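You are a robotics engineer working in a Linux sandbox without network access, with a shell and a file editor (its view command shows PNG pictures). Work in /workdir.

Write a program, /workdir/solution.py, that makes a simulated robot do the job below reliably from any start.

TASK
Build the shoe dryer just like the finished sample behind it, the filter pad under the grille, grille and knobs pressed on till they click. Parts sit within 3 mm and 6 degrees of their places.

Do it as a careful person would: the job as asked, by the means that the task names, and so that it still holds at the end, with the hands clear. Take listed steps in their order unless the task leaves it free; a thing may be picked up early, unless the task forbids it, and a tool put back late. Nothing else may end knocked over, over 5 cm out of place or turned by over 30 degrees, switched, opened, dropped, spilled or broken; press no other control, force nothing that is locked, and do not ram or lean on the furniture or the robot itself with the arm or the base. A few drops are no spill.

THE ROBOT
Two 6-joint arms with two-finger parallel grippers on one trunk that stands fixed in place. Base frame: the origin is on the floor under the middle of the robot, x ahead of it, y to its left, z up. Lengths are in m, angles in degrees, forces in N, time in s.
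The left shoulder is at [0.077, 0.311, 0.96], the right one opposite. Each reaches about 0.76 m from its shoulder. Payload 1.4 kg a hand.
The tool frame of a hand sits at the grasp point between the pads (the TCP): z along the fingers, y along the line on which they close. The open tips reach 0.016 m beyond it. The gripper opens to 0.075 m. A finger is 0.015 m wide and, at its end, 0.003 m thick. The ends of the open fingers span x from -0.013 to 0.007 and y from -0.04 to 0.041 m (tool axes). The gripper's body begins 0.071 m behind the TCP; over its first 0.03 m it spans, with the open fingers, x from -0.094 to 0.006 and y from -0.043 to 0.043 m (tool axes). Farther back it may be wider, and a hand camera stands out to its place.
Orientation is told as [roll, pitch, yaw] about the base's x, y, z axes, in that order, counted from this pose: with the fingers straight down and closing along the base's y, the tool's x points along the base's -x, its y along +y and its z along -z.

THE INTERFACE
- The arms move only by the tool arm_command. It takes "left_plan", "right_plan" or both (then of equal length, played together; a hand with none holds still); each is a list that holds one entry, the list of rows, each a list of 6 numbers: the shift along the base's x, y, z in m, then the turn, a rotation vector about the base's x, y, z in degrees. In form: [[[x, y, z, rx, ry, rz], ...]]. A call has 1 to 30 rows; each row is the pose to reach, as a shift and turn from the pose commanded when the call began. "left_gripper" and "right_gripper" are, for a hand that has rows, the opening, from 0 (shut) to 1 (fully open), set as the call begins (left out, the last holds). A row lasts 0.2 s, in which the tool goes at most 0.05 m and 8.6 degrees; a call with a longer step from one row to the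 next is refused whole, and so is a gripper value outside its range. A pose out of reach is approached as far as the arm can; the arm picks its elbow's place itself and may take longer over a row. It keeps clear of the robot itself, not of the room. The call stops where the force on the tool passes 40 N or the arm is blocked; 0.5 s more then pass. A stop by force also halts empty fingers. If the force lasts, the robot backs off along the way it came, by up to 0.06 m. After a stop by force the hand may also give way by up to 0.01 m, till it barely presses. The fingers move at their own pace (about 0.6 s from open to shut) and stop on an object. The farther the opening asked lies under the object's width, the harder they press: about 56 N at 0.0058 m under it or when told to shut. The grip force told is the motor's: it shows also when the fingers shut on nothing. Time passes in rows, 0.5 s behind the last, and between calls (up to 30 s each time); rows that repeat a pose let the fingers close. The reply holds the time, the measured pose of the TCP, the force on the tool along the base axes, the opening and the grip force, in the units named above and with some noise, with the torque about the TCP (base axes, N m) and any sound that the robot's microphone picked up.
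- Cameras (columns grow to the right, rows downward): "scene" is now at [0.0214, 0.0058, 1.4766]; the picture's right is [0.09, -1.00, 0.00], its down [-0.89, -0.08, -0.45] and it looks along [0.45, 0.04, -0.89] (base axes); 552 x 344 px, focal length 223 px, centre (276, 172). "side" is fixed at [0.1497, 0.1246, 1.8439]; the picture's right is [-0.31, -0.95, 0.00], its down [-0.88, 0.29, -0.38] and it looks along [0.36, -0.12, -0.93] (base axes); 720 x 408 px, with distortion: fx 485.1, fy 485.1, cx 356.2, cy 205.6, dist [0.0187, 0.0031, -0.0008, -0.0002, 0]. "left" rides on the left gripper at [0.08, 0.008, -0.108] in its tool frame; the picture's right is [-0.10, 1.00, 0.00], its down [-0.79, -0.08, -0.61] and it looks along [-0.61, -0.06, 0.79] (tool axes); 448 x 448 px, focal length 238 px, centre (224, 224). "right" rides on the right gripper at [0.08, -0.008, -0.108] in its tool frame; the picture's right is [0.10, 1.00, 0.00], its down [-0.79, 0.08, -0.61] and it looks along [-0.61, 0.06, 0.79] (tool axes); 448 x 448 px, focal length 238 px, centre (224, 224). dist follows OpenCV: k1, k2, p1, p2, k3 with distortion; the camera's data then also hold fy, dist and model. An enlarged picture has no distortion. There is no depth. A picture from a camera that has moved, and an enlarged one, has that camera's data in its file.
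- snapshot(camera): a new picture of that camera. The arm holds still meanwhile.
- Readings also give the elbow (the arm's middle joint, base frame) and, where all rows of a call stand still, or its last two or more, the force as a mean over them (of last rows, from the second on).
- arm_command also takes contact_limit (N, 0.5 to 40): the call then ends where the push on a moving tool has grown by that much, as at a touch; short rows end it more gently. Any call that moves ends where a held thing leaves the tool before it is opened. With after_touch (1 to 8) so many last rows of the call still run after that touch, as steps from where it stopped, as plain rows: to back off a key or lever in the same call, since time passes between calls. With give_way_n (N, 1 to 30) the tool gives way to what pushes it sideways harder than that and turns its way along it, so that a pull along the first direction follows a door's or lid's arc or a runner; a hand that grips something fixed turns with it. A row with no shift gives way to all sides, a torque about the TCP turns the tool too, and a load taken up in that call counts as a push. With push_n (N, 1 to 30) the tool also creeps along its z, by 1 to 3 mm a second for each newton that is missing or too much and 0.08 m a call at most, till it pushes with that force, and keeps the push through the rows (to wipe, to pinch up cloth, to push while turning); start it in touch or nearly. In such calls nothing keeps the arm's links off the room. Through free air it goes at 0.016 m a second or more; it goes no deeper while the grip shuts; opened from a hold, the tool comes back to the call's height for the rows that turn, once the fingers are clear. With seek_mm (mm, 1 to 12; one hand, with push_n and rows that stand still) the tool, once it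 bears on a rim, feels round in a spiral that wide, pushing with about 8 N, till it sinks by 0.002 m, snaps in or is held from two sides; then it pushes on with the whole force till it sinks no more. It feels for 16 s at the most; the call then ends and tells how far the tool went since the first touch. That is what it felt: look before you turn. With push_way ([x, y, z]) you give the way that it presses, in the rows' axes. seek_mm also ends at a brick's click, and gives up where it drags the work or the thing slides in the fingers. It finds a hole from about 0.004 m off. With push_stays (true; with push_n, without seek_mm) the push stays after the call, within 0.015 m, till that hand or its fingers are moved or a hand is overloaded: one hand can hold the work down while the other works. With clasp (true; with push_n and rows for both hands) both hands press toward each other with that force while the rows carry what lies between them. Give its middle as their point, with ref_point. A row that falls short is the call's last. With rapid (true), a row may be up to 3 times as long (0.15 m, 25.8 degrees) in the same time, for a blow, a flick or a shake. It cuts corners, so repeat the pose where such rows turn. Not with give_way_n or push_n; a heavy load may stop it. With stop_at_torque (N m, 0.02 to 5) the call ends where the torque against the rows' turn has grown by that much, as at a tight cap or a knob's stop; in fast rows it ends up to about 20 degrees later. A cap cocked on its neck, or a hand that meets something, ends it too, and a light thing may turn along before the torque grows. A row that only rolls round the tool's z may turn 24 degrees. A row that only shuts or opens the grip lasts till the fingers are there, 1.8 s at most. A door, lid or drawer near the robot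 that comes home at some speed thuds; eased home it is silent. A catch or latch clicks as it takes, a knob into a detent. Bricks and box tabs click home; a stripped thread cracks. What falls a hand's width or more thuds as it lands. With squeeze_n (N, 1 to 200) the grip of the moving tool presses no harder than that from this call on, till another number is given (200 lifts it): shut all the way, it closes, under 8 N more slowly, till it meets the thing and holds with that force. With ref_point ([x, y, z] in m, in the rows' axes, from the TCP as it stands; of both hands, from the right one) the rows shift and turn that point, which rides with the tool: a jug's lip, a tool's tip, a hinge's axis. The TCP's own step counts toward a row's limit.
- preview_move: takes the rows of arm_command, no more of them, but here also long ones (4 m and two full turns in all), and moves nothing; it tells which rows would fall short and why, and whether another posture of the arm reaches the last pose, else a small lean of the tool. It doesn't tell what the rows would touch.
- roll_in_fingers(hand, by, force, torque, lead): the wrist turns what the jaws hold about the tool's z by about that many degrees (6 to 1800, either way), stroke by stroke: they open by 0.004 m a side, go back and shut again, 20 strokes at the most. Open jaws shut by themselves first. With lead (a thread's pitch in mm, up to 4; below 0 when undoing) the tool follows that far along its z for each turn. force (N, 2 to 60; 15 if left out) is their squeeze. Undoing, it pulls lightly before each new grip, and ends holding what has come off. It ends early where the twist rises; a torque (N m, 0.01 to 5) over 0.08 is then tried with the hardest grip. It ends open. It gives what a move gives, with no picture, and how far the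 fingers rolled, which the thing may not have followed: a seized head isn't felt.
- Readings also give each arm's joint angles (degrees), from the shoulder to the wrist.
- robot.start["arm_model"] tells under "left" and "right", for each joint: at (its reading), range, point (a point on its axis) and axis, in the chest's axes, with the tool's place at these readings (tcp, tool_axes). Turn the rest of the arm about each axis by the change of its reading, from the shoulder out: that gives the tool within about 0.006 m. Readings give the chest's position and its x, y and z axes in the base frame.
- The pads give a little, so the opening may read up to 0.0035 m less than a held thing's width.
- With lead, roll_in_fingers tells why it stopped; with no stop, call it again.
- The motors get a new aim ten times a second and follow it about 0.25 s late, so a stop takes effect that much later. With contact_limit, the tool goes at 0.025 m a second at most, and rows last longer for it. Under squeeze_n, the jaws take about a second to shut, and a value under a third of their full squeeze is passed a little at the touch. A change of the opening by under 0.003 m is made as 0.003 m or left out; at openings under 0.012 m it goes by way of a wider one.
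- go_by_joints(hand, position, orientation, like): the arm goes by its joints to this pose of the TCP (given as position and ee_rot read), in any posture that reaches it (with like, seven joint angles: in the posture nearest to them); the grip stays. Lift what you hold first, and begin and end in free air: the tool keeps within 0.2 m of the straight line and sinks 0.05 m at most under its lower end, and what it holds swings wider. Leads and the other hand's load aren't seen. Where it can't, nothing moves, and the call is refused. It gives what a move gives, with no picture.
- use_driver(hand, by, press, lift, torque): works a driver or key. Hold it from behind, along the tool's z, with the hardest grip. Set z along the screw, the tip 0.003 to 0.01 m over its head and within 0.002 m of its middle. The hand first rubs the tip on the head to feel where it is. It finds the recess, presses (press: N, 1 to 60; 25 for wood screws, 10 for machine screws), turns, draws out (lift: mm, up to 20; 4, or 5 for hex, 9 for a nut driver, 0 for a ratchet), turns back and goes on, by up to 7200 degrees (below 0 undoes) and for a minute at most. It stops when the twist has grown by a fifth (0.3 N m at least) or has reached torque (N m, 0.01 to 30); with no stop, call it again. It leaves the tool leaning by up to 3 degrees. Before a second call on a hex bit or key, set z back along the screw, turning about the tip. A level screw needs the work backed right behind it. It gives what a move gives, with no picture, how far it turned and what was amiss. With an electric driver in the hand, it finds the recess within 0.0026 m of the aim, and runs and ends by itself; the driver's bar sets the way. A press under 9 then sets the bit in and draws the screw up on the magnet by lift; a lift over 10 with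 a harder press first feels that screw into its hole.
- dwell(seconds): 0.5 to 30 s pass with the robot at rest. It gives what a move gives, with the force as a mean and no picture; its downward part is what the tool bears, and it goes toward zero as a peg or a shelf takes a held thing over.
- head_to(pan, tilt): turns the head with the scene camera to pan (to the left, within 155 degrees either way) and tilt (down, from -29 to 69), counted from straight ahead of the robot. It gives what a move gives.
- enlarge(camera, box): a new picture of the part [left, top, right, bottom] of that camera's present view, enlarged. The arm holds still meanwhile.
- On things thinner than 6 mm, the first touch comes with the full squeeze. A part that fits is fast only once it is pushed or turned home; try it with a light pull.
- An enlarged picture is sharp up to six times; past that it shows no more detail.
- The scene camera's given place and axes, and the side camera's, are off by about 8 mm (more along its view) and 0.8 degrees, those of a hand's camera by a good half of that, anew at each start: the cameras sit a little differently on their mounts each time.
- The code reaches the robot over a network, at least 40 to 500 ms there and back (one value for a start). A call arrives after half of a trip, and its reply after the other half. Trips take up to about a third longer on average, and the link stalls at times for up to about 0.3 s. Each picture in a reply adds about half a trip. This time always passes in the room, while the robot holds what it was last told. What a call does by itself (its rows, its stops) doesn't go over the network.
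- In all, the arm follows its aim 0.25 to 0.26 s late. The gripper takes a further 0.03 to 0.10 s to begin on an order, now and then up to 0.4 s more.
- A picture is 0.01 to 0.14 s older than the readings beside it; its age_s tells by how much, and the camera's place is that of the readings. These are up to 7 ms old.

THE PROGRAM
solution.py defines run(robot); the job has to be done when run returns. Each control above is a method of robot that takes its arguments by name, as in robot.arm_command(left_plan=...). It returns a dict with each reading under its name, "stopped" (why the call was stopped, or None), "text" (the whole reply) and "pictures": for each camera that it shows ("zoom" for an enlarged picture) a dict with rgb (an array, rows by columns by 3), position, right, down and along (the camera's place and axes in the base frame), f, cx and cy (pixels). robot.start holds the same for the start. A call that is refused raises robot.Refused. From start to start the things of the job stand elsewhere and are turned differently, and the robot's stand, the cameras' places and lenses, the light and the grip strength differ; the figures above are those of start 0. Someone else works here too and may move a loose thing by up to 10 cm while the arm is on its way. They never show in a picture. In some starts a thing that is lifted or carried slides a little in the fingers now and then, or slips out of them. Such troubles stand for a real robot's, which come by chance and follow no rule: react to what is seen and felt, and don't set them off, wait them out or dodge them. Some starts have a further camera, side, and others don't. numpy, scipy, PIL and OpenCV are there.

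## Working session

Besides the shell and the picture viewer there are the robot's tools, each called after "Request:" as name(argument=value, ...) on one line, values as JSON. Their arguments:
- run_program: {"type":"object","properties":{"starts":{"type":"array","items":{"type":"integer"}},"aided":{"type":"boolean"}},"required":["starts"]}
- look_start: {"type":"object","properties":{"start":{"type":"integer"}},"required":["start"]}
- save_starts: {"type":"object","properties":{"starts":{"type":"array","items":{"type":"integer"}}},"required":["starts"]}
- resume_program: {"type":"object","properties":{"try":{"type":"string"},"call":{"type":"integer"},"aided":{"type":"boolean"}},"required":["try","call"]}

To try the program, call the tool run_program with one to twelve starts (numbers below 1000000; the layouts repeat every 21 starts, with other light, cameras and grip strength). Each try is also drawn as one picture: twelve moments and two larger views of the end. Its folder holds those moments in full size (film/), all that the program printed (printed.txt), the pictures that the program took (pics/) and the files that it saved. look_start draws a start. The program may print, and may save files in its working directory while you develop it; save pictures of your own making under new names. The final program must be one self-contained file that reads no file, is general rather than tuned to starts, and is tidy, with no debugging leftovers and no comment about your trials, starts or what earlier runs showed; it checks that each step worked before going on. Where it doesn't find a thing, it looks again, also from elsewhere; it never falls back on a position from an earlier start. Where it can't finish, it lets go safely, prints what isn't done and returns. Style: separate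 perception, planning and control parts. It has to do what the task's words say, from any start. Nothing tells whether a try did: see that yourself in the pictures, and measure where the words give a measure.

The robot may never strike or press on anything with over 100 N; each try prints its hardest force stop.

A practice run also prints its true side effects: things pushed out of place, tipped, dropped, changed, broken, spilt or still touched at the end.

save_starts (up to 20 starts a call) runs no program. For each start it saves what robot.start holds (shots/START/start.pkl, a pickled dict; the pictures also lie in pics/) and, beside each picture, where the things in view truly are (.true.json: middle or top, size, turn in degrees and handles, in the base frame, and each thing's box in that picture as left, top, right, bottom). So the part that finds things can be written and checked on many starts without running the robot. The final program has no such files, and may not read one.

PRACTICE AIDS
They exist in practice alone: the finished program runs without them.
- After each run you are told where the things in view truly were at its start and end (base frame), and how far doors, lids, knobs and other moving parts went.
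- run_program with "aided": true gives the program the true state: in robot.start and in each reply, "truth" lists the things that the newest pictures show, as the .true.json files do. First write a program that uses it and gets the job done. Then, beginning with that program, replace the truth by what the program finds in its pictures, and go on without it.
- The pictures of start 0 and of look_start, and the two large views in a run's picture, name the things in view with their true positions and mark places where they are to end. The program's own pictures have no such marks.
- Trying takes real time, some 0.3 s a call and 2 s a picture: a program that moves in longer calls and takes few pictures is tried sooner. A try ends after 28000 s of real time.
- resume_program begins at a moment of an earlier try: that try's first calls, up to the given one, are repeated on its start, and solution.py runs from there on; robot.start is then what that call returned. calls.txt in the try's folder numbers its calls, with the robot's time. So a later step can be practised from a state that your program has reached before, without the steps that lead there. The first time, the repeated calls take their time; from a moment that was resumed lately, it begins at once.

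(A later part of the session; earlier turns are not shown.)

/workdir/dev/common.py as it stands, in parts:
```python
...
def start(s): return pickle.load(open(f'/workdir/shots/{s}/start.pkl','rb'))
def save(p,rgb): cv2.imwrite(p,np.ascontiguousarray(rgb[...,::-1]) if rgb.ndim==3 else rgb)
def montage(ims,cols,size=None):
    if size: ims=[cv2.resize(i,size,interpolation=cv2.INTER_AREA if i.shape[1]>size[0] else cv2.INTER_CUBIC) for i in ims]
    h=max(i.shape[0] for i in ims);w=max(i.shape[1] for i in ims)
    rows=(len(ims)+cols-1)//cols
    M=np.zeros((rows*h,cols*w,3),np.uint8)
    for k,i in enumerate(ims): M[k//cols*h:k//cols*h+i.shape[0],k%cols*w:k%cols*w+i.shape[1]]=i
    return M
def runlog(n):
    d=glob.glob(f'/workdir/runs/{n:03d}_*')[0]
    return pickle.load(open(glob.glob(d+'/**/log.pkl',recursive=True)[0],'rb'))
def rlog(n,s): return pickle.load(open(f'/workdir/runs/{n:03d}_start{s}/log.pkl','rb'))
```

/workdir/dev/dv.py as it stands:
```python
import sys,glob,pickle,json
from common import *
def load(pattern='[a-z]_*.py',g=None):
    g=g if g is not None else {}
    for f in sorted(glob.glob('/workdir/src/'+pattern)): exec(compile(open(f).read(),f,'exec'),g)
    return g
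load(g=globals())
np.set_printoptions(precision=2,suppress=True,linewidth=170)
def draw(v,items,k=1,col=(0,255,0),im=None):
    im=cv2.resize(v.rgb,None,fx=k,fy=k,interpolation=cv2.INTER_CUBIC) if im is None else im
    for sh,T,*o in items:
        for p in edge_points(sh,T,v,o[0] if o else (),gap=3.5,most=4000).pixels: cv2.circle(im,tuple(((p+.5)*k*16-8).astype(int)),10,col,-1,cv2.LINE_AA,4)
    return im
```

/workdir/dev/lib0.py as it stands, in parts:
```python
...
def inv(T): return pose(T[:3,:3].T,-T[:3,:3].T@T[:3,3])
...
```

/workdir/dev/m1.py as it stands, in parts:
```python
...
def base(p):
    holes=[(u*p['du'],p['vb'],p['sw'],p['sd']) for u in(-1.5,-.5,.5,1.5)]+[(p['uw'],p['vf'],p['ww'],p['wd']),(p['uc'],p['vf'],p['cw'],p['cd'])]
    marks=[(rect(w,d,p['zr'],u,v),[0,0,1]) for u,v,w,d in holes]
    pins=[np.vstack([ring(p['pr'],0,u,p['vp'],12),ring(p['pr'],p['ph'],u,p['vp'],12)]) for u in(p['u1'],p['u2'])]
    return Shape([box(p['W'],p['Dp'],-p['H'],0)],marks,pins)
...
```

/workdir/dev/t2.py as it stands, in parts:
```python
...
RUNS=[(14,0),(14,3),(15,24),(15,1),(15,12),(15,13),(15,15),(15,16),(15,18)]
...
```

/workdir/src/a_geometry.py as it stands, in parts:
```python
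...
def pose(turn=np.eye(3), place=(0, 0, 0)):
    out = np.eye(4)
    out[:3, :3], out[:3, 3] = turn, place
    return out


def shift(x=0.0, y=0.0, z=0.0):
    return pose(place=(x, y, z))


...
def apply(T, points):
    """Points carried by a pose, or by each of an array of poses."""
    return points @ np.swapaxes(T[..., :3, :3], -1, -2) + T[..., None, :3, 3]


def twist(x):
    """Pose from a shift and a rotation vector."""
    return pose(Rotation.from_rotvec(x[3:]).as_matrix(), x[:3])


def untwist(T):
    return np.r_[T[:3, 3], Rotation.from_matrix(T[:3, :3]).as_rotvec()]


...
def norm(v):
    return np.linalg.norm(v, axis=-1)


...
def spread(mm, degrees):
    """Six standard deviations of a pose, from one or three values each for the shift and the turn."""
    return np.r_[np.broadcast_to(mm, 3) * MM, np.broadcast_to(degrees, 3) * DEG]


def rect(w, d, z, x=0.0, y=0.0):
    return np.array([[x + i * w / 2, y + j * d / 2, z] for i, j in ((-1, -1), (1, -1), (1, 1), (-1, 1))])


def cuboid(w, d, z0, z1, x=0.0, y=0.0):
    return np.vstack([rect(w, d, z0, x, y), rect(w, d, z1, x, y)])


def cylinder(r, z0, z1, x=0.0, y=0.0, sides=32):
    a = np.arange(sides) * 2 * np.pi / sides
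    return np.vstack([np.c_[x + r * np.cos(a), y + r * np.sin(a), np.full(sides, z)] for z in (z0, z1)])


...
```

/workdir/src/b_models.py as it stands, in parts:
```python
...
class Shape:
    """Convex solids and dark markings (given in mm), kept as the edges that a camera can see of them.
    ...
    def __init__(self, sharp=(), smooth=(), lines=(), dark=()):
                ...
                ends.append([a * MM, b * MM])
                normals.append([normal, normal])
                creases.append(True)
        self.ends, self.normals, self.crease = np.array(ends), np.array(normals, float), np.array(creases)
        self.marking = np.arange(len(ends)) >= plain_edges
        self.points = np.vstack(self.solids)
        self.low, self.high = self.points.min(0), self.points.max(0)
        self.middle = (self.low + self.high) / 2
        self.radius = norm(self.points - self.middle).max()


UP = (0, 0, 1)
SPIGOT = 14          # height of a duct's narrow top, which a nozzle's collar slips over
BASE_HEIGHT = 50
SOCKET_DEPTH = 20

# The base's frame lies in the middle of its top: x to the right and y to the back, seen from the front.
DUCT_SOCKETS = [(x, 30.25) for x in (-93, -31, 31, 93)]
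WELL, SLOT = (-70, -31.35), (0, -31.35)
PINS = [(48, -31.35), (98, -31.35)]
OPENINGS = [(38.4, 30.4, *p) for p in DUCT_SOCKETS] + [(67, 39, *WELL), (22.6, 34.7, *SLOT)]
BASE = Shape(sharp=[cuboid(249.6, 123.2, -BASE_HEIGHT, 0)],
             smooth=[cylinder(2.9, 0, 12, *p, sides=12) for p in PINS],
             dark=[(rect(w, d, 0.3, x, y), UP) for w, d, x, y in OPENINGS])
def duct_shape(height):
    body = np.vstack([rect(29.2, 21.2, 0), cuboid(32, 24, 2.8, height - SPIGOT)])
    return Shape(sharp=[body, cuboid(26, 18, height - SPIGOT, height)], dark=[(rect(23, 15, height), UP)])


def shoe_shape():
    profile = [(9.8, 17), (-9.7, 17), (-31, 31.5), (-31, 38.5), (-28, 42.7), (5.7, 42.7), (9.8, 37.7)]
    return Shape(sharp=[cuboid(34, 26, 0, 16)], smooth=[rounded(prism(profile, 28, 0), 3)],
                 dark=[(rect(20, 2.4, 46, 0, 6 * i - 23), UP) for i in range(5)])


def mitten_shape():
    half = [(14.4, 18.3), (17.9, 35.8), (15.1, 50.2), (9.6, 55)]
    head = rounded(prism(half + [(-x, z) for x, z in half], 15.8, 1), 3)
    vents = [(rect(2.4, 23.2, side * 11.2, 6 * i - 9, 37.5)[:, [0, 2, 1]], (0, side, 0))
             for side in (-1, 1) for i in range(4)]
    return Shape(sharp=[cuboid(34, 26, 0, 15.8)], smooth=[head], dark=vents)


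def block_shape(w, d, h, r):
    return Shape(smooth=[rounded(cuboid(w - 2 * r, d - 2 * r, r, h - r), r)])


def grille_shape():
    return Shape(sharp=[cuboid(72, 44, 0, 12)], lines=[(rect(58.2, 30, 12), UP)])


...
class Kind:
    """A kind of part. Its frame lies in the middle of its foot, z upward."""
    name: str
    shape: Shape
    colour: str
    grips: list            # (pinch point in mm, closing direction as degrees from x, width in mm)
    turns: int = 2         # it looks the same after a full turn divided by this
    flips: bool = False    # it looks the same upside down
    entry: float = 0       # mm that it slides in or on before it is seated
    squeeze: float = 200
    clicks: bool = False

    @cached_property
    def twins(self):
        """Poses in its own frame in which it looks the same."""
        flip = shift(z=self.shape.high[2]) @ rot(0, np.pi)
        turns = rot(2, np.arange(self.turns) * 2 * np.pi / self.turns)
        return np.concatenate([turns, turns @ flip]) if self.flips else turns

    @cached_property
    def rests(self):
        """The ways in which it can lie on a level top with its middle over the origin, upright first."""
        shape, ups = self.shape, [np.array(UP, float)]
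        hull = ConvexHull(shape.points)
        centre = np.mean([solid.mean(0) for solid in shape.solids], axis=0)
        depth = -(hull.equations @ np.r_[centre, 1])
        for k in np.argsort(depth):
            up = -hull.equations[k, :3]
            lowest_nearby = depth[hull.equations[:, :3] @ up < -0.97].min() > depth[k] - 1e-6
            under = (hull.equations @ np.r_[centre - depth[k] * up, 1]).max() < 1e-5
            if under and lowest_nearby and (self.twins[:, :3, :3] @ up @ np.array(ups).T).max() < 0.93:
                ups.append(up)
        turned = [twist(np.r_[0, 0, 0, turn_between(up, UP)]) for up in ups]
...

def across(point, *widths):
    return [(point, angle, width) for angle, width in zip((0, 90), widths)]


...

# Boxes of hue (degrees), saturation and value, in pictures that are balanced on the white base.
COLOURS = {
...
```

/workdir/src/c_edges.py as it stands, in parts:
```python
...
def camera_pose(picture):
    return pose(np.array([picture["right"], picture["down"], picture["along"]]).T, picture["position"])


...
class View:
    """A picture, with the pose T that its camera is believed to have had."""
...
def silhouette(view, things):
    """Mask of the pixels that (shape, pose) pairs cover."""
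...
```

View /workdir/v/a.png

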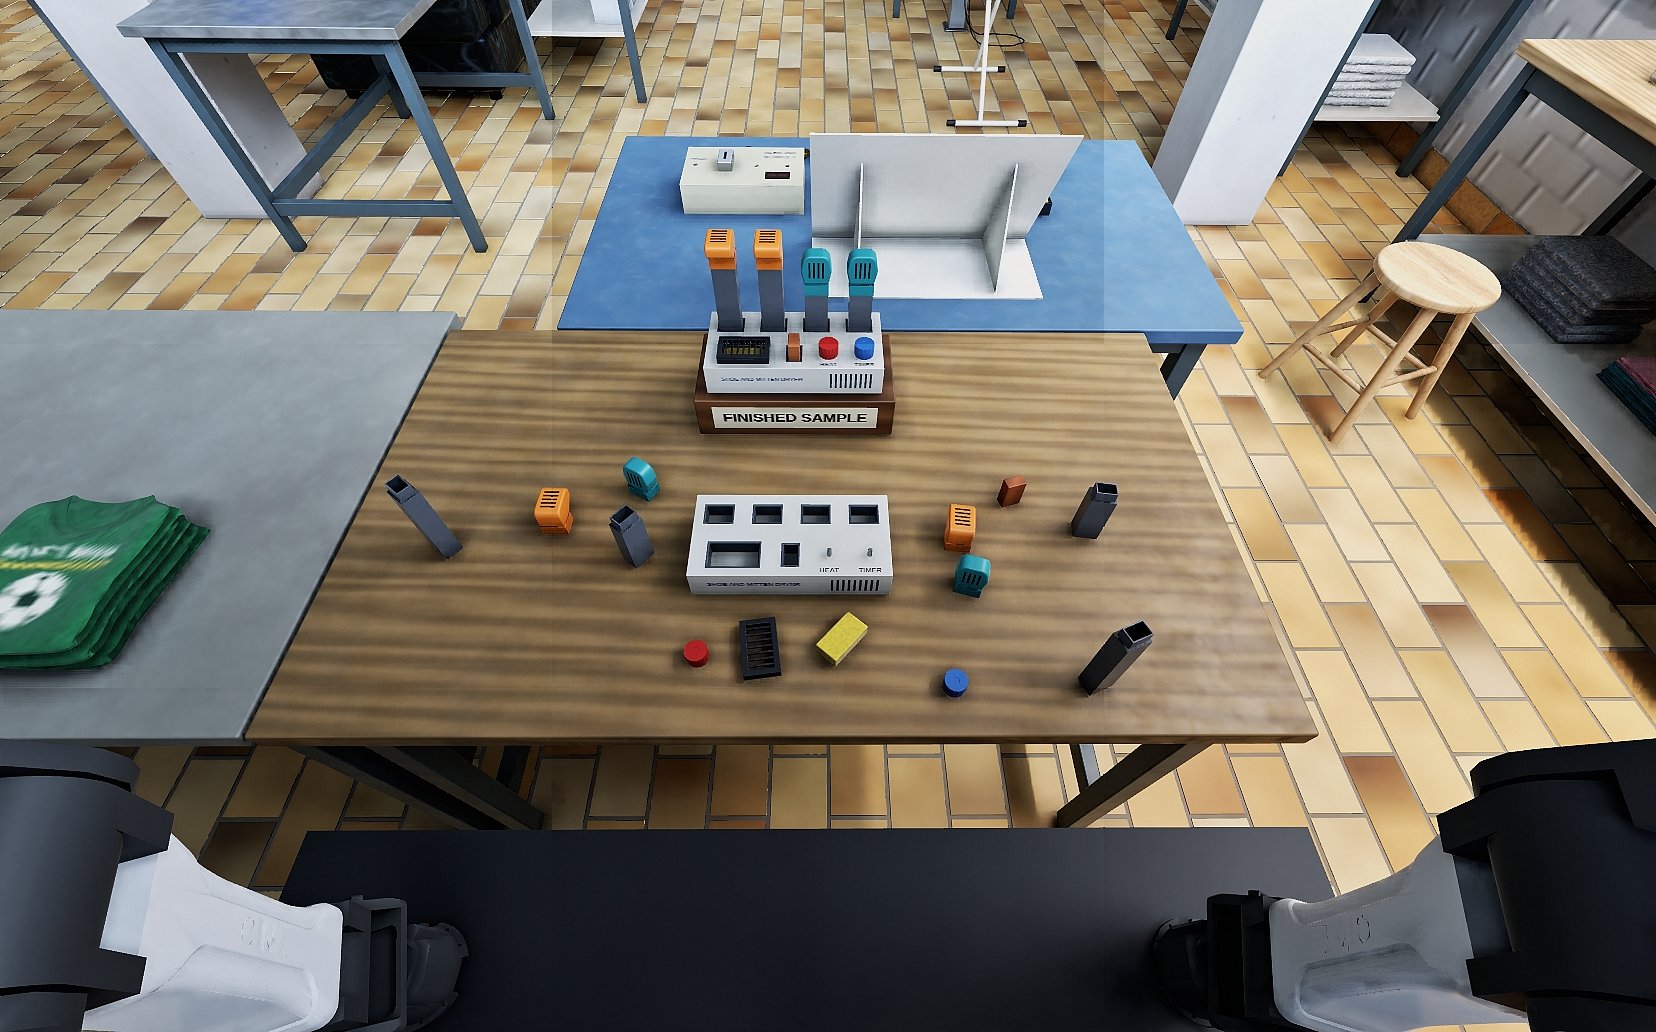

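View /workdir/v/b.png

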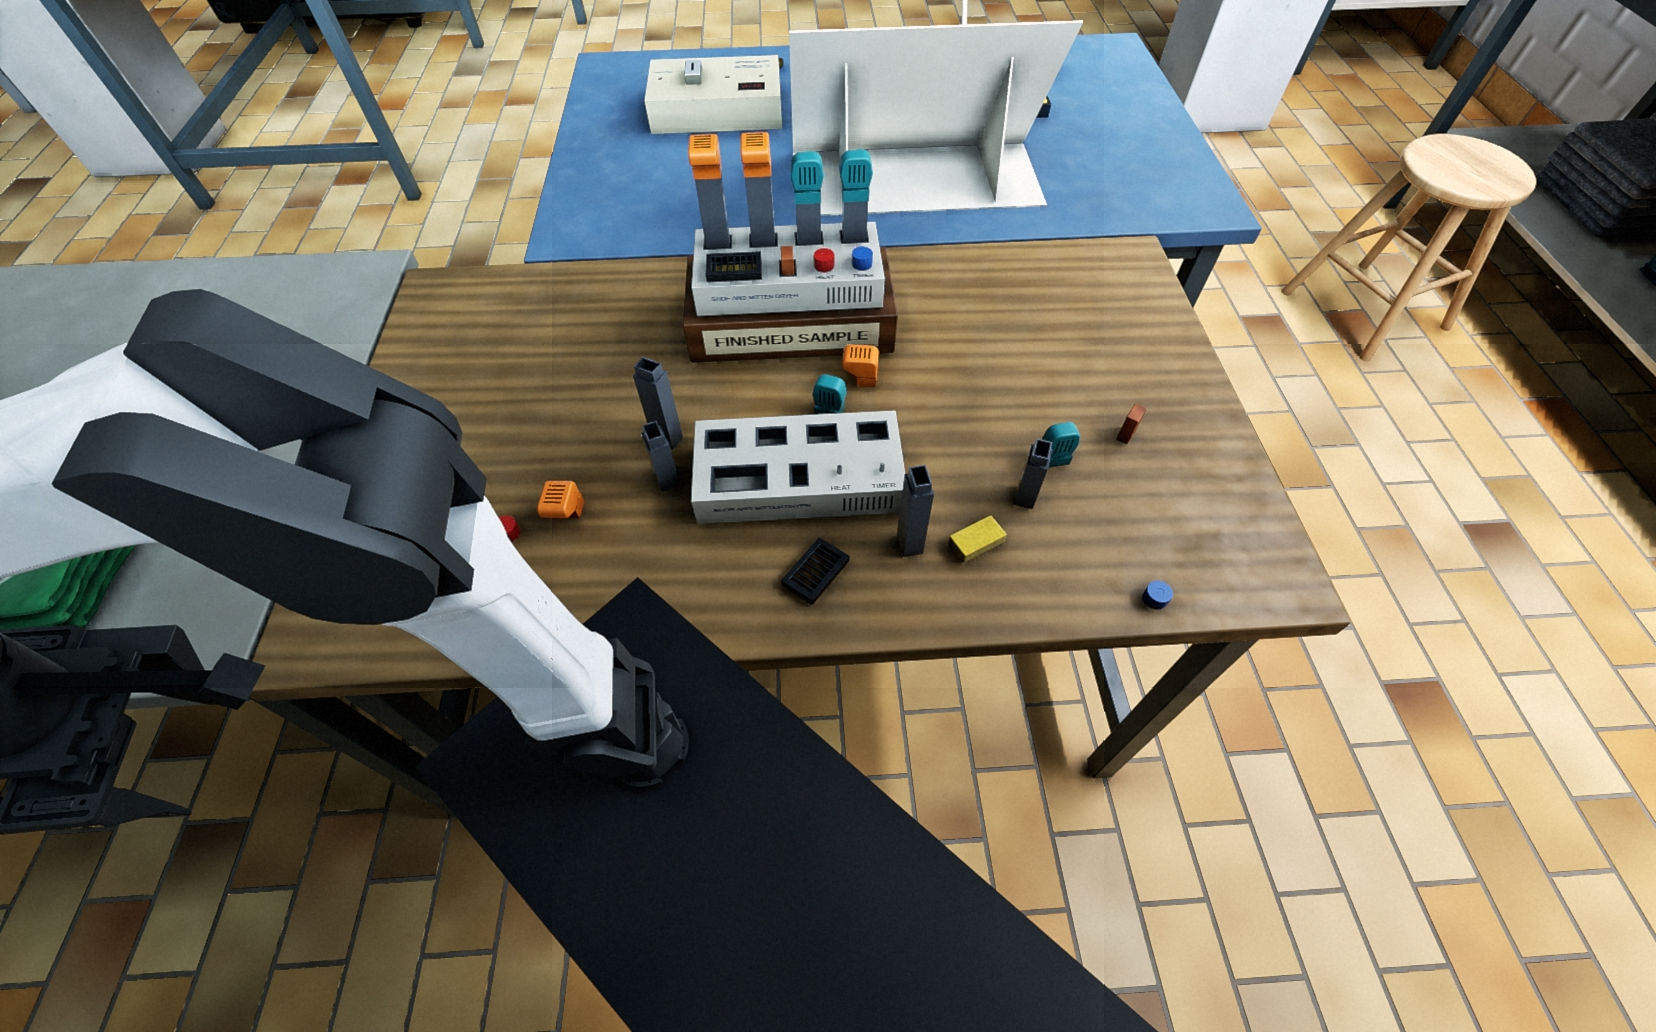

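```bash
cd /workdir && python3 - <<'E'
import re
p='src/b_models.py';s=open(p).read()
s=s.replace('''        self.radius = norm(self.points - self.middle).max()
''','''        self.radius = norm(self.points - self.middle).max()

    @cached_property
    def skin(self):
        """Points about 1 cm apart on the boxes round its solids."""
        points = []
        for solid in self.solids:
            low, high = solid.min(0), solid.max(0)
            grid = np.array(list(itertools.product(*(np.linspace(a, b, 2 + int((b - a) / 0.016)) for a, b in zip(low, high)))))
            points.append(grid[((grid == low) | (grid == high)).sum(1) >= 2])
        return np.vstack(points)
''')
s=s.replace('''    entry: float = 0       # mm that it slides in or on before it is seated
''','''    entry: float = 0       # how far it slides in or on before it is seated
    drop: float = 0        # how much of that way it falls, since the fingers can't follow
''')
s=s.replace('''    @cached_property
    def rests(self):''','''    @cached_property
    def grasps(self):
        """All tool poses on it, in its own frame, and its width between the fingers for each."""
        tilts = rot(1, np.arange(0, 360, 7.5) * DEG) @ shift(z=-PINCH)
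        tools, widths = {}, {}
        for (point, angle, width), twin, side in itertools.product(self.grips, self.twins, (-90, 90)):
            upright = twin @ shift(*np.array(point) * MM) @ rot(2, (angle + side) * DEG)
            key = tuple(upright[:3, [1, 3]].ravel().round(4) + 0.0)
            tools[key], widths[key] = upright @ tilts, np.full(len(tilts), width * MM)
        return np.concatenate(list(tools.values())), np.concatenate(list(widths.values()))

    @cached_property
    def rests(self):''')
a=s.index('def across');b=s.index('# Boxes of hue')
s=s[:a]+'''def across(heights, *widths):
    return [((0, 0, z), angle, width) for z in heights for angle, width in zip((0, 90), widths) if width]


def knob(name, colour):
    return Kind(name, Shape(sharp=[cylinder(13.8, 0, 18)]), colour, across([12], 27.6), turns=24, entry=0.011, clicks=True)


LONG_DUCT = Kind("long duct", duct_shape(134), "grey", across([76, 102], 32, 24), entry=0.02)
SHORT_DUCT = Kind("short duct", duct_shape(94), "grey", across([62], 32, 24), entry=0.02)
SHOE = Kind("shoe nozzle", shoe_shape(), "orange", [((0, -3, 30), 0, 34), ((0, -10.5, 35), 90, 47)], turns=1, entry=0.014)
MITTEN = Kind("mitten nozzle", mitten_shape(), "teal", across([36], 42, 22), entry=0.014)
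PAD = Kind("filter pad", block_shape(60, 32, 18, 2.2), "yellow", across([16], 60, 32), flips=True, entry=0.02,
           drop=0.014, squeeze=8)
CEDAR = Kind("cedar block", block_shape(16, 28, 45, 1.6), "brown", across([35], 16, 28), flips=True, entry=0.02)
GRILLE = Kind("filter grille", grille_shape(), "grey", across([11], None, 44), entry=0.002, clicks=True)
HEAT_KNOB, TIMER_KNOB = knob("heat knob", "red"), knob("timer knob", "blue")
DRYER_BASE = Kind("dryer base", BASE, "white", [], turns=1)

'''+s[b:]
s=s.replace("UP = (0, 0, 1)\n","UP = (0, 0, 1)\nPINCH = 0.009        # how far beyond the TCP the fingers hold a part\n")
open(p,'w').write(s)
E
cat > src/b_robot.py <<'E'
SIDES = {"left": 1, "right": -1}
UPPER_ARM, FOREARM, WRIST, HAND = 0.264, (0.245, 0, 0.06), 0.074, (0.044, 0, 0.1663)
FULL_OPENING = 0.075
TOOL_DOWN = rot(1, np.pi)


def shoulder_of(side):
    return shift(0.06, 0.3 * side, 0.96)


def chain(side, q):
    """Frames of the shoulder, upper arm, forearm, wrist and tool for joint angles along q's last axis."""
    q = np.moveaxis(q, -1, 0)
    shoulder = shoulder_of(side) @ rot(2, q[0]) @ shift(x=0.02)
    upper = shoulder @ rot(1, q[1])
    fore = upper @ shift(z=UPPER_ARM) @ rot(1, q[2])
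    wrist = fore @ shift(*FOREARM) @ rot(1, q[3])
    return shoulder, upper, fore, wrist, wrist @ shift(x=WRIST) @ rot(2, q[4]) @ rot(0, q[5]) @ rot(1, np.pi / 2) @ shift(*HAND)


def solve(side, T):
    """Joint angles for tool poses. Out of reach, the elbow comes out straight."""
    flange = inv(shoulder_of(side)) @ T @ inv(shift(*HAND)) @ rot(1, -np.pi / 2)
    x, y, z = np.moveaxis(flange[..., :3, 3], -1, 0)
    swing = np.arctan2(y, x)
    M = rot(2, -swing) @ flange
    pitch = (np.arctan2(-M[..., 2, 0], M[..., 0, 0]) + np.pi / 2) % (2 * np.pi) - np.pi / 2
    out, up = np.hypot(x, y) - 0.02 - WRIST * np.cos(pitch), z + WRIST * np.sin(pitch)
    fore = norm(np.array(FOREARM))
    bend = np.arccos(np.clip((out ** 2 + up ** 2 - UPPER_ARM ** 2 - fore ** 2) / (2 * UPPER_ARM * fore), -1, 1))
    lean = np.arctan2(out, up) - np.arctan2(fore * np.sin(bend), UPPER_ARM + fore * np.cos(bend))
    elbow = bend - np.arctan2(FOREARM[0], FOREARM[2])
    yaw, roll = np.arcsin(np.clip(M[..., 1, 0], -1, 1)), np.arctan2(-M[..., 1, 2], M[..., 1, 1])
    return np.stack([swing, lean, elbow, pitch - lean - elbow, yaw, roll], -1)


def finger_shape(side):
    """A finger in the tool's frame, with its inner face at y = 0."""
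    tip, kink, root, foot = (rect(6 - back, thick, z, (6 + back) / 2, side * thick / 2)
                             for back, thick, z in ((-6, 3, 14), (-26, 8.5, -12), (-47, 18, -40), (-94, 28, -62)))
    return Shape(sharp=[np.vstack([tip, kink]), np.vstack([kink, root]), np.vstack([root, foot])])


FINGERS = {side: finger_shape(side) for side in (-1, 1)}
PALM = Shape(sharp=[cuboid(100, 90, -104, -62, -44), cylinder(33, -200, -104, -44, sides=12)])
CAMERA_ARM = Shape(sharp=[cuboid(90, 20, -132, -114, 35), cuboid(30, 44, -136, -110, 92)])
LINKS = [Shape(sharp=[cuboid(110, 110, -75, 40, -10)]),
         Shape(sharp=[cuboid(70, 84, -30, 290)]),
         Shape(sharp=[cuboid(130, 100, -40, 95, 25), cuboid(200, 70, 25, 95, 180)]),
         Shape(sharp=[cuboid(140, 70, -35, 95, 38)])]
TRUNK = Shape(sharp=[cuboid(250, 850, 840, 895, 20), cuboid(90, 90, 895, 1400, -20)])

# For collision checks, the hand as spheres (x, y, z, radius). A finger's y counts from its inner face.
FINGER_SPHERES = MM * np.array([(x, r, z, r) for z, r, xs in (
    (13.5, 1.5, (-5, 5)), (5, 2.5, (-10, 3.5)), (-3, 3.5, (-17, -7, 2)), (-13, 4.5, (-24, -12, 1)),
    (-25, 6.5, (-30, -16, -2)), (-39, 9, (-40, -22, -4)), (-57, 13, (-76, -52, -30, -8))) for x in xs])
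HAND_SPHERES = MM * np.array([(x, y, -84, 24) for x in (-72, -44, -16) for y in (-22, 22)]
                             + [(-44, 0, z, 36) for z in (-120, -150, -180)]
                             + [(x, 0, -122, 15) for x in (10, 35, 60)] + [(87, y, -118, 20) for y in (-8, 8)])
FOREARM_SPHERES = MM * np.array([(x, 0, 60, 42) for x in (85, 125, 165, 205, 245)])
WRIST_SPHERES = MM * np.array([(37, 0, 0, 40), (74, 0, 55, 45)])


def hand_spheres(opening):
    """The hand's spheres in the tool's frame, for an opening or an array of them."""
    finger = FINGER_SPHERES + np.multiply.outer(opening, [0, 0.5, 0, 0])[..., None, :]
    body = np.broadcast_to(HAND_SPHERES, finger.shape[:-2] + HAND_SPHERES.shape)
    return np.concatenate([finger, finger * [1, -1, 1, 1], body], -2)


def carried(T, spheres):
    centres = apply(T, spheres[..., :3])
    return np.concatenate([centres, np.broadcast_to(spheres[..., 3:], centres.shape[:-1] + (1,))], -1)


def hand_things(tool, opening):
    return [(FINGERS[side], tool @ shift(y=side * opening / 2)) for side in FINGERS] + [(PALM, tool)]


class ArmModel:
    """Where an arm truly is for given readings. Its errors are learnt from its camera's views of the base."""

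    # Errors: the six joints' zeros, the sag of three joints per metre of lever, the arm's root, the camera's mount.
    PRIOR = np.r_[np.array([1.5, 2, 2, 3, 3, 3]) * DEG, np.full(3, 1.5 * DEG), spread(15, [0.3, 0.3, 1]), spread(4, 0.5)]
    UNEXPLAINED = spread(0.7, 0.2)

    def __init__(self, side, lens, ahead):
        self.side, self.lens = side, lens
        self.errors, self.covariance, self.sightings = np.zeros(len(self.PRIOR)), np.diag(self.PRIOR ** 2), []
        self.face(ahead)

    def face(self, ahead):
        """Keeps the arm on the side of the work, since the room behind the robot is unknown."""
        self.ahead = ahead
        self.low = np.array([max(ahead / DEG - 105, -145), -45, -62, -88, -88, -118]) * DEG
        self.high = np.array([min(ahead / DEG + 105, 145), 116, 80, 88, 88, 118]) * DEG

    def slack(self, q):
        """How far the joints are from their limits."""
        return np.minimum(q - self.low, self.high - q).min(-1)

    def bias(self, q, errors):
        _, upper, fore, wrist, tool = chain(self.side, q)
        hand = (tool @ shift(-0.044, 0, -0.1))[..., :2, 3]
        outward = np.stack([np.cos(q[..., 0]), np.sin(q[..., 0])], -1)
        levers = np.stack([((hand - joint[..., :2, 3]) * outward).sum(-1) for joint in (upper, fore, wrist)], -1)
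        return errors[:6] + (levers * errors[6:9]) @ np.eye(6)[1:4]

    def root(self, errors):
        return shoulder_of(self.side) @ twist(errors[9:15]) @ inv(shoulder_of(self.side))

    def frames(self, q, errors=None):
        errors = self.errors if errors is None else errors
        return [self.root(errors) @ frame for frame in chain(self.side, q + self.bias(q, errors))]

    def tool(self, q):
        return self.frames(q)[-1]

    def camera(self, q, errors=None):
        errors = self.errors if errors is None else errors
        return self.frames(q, errors)[-1] @ self.lens @ twist(errors[15:])

    def joints(self, T):
        """The readings at which the tool truly has these poses. Out of reach, they lie beyond the limits."""
        true = solve(self.side, inv(self.root(self.errors)) @ T)
        q = true - self.bias(true - self.errors[:6], self.errors)
        q[..., 2] -= true[..., 2] < -72 * DEG
        return q

    def things(self, q, opening):
        frames = self.frames(q)
        return hand_things(frames[-1], opening) + list(zip(LINKS, frames))

    def link_spheres(self, q):
        _, _, fore, wrist, _ = self.frames(q)
        return np.concatenate([carried(fore, FOREARM_SPHERES), carried(wrist, WRIST_SPHERES)], -2)

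    def doubt(self, q, T):
        """Covariance, in its own frame, of where a thing at T will appear to the camera."""
        seen = inv(self.camera(q)) @ T
        steps = np.eye(len(self.errors)) * 1e-5
        J = np.array([untwist(inv(T) @ self.camera(q, self.errors + step) @ seen) for step in steps]).T / 1e-5
        return J @ self.covariance @ J.T + np.diag(self.UNEXPLAINED ** 2)

    def learn(self, q, base, seen, information):
        """Takes in that the base, standing at `base`, had the pose `seen` in the camera's frame."""
        covariance = inv(information + np.eye(6)) + np.diag(self.UNEXPLAINED ** 2)
        self.sightings.append((q, inv(base), seen, np.linalg.cholesky(inv(covariance)).T))
        qs, into_base, seens, weights = map(np.array, zip(*self.sightings))

        def misfit(scaled):
            off = into_base @ self.camera(qs, scaled * self.PRIOR) @ seens
            off = np.c_[off[:, :3, 3], Rotation.from_matrix(off[:, :3, :3]).as_rotvec()]
            return np.r_[np.einsum("nij,nj->ni", weights, off).ravel(), scaled]

        result = least_squares(misfit, self.errors / self.PRIOR, loss="soft_l1", f_scale=2.5)
        self.errors = result.x * self.PRIOR
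        self.covariance = inv(result.jac.T @ result.jac) * np.outer(self.PRIOR, self.PRIOR)


E
cd dev && cat > t5.py <<'E'
from t2 import *
def q_of(L,h):
    r=L['read'];return solve(SIDES[h],pose(Rotation.from_euler('xyz',r[h+'_ee_rot'],degrees=True).as_matrix(),r[h+'_position'])@TOOL_DOWN)
def outline(v,things,k=1):
    im=v.rgb.copy()
    for sh,T in things:
        m=silhouette(v,[(sh,T)]);cs,_=cv2.findContours(m,cv2.RETR_LIST,cv2.CHAIN_APPROX_NONE);cv2.drawContours(im,cs,-1,(0,255,0),1)
    return im
if __name__=='__main__':
    ims=[]
    for (n,s),S in zip(RUNS,pickle.load(open('survey.pkl','rb'))):
        if s not in (0,24): continue
        L=rlog(n,s);v=View(S[1],S[2],S[3],S[4]);th=[(TRUNK,np.eye(4))]
        for h in SIDES:
            m=ArmModel(SIDES[h],np.eye(4),0);q=q_of(L[3],h);print(q/DEG,np.abs(m.joints(m.tool(q))-q).max());th+=m.things(q,.075)+[(CAMERA_ARM,m.tool(q))]
        ims.append(cv2.resize(outline(v,th)[250:],None,fx=.6,fy=.6,interpolation=cv2.INTER_AREA))
    S=start(0);v=View.of(S['pictures']['scene'],camera_pose(S['pictures']['scene']));th=[]
    save('/workdir/v/a.png',montage(ims,1))
    L=runlog(13);print([l['tag'] for l in L if 'under' in l['tag']])
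    for k in (LONG_DUCT,SHOE,PAD,HEAT_KNOB,GRILLE): print(k.name,len(k.grasps[0]),len(k.shape.skin))
E
python3 t5.py
```

```text
[104.81  -9.76  10.37  79.79   0.27   0.2 ] 1.1102230246251565e-15
[-105.09   -9.8    10.33   79.77   -0.02   -0.49] 8.881784197001252e-16
[139.83   4.82   5.19  69.99   0.02   0.43] 2.220446049250313e-16
[-107.28    7.08    1.34   71.04   18.36    2.62] 4.440892098500626e-16
['filter grille under:left', 'filter grille under:left:z', 'short duct under:left', 'short duct under:left:z', 'mitten nozzle under:left', 'mitten nozzle under:left:z']
long duct 384 64
shoe nozzle 192 52
filter pad 384 28
heat knob 1152 20
filter grille 96 32
```

View /workdir/v/a.png

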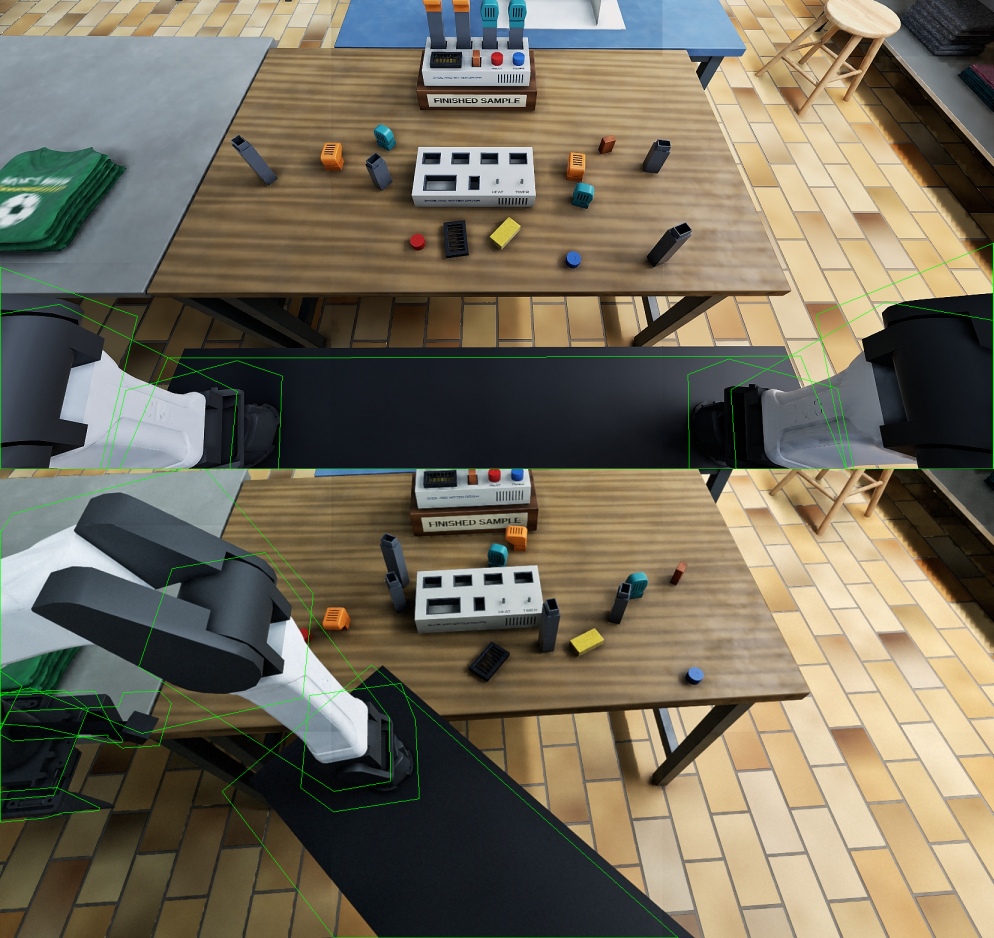

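```bash
cd /workdir && sed -i 's/cuboid(250, 850, 840, 895, 20)/cuboid(270, 880, 840, 895, 25)/' src/b_robot.py && cd dev && cat > t6.py <<'E'
from t5 import *
OFF={'left':np.radians([-0.71,-1.3,1.75,-3.49,-0.73,4.5]),'right':np.radians([.31,.18,.3,-.96,.26,-2.59])}
S=start(0);M={}
for h in SIDES:
    q=q_of({'read':S},h);lens=inv(chain(SIDES[h],q)[-1])@camera_pose(S['pictures'][h]);M[h]=ArmModel(SIDES[h],lens,0);M[h].errors[:6]=OFF[h]
ims=[]
for l in runlog(13):
    if l['tag'] in('filter grille under:left','mitten nozzle under:left'):
        v=View.of(l['pic'],M['left'].camera(q_of(l,'left')));m=M['right'];q=q_of(l,'right')
        ims.append(outline(v,m.things(q,l['read']['right_grip_width'])+[(CAMERA_ARM,m.tool(q))]))
for s in (0,3):
    S=start(s)
    for c in ('side','scene'):
        if c not in S['pictures']: continue
        v=View.of(S['pictures'][c],camera_pose(S['pictures'][c]));th=[]
        for h in SIDES:
            m=ArmModel(SIDES[h],np.eye(4),0);q=q_of({'read':S},h);th+=m.things(q,.075)+[(CAMERA_ARM,m.tool(q))]
        ims.append(outline(v,th))
save('/workdir/v/a.png',montage(ims,2))
E
python3 t6.py
```

```text
(no output)
```

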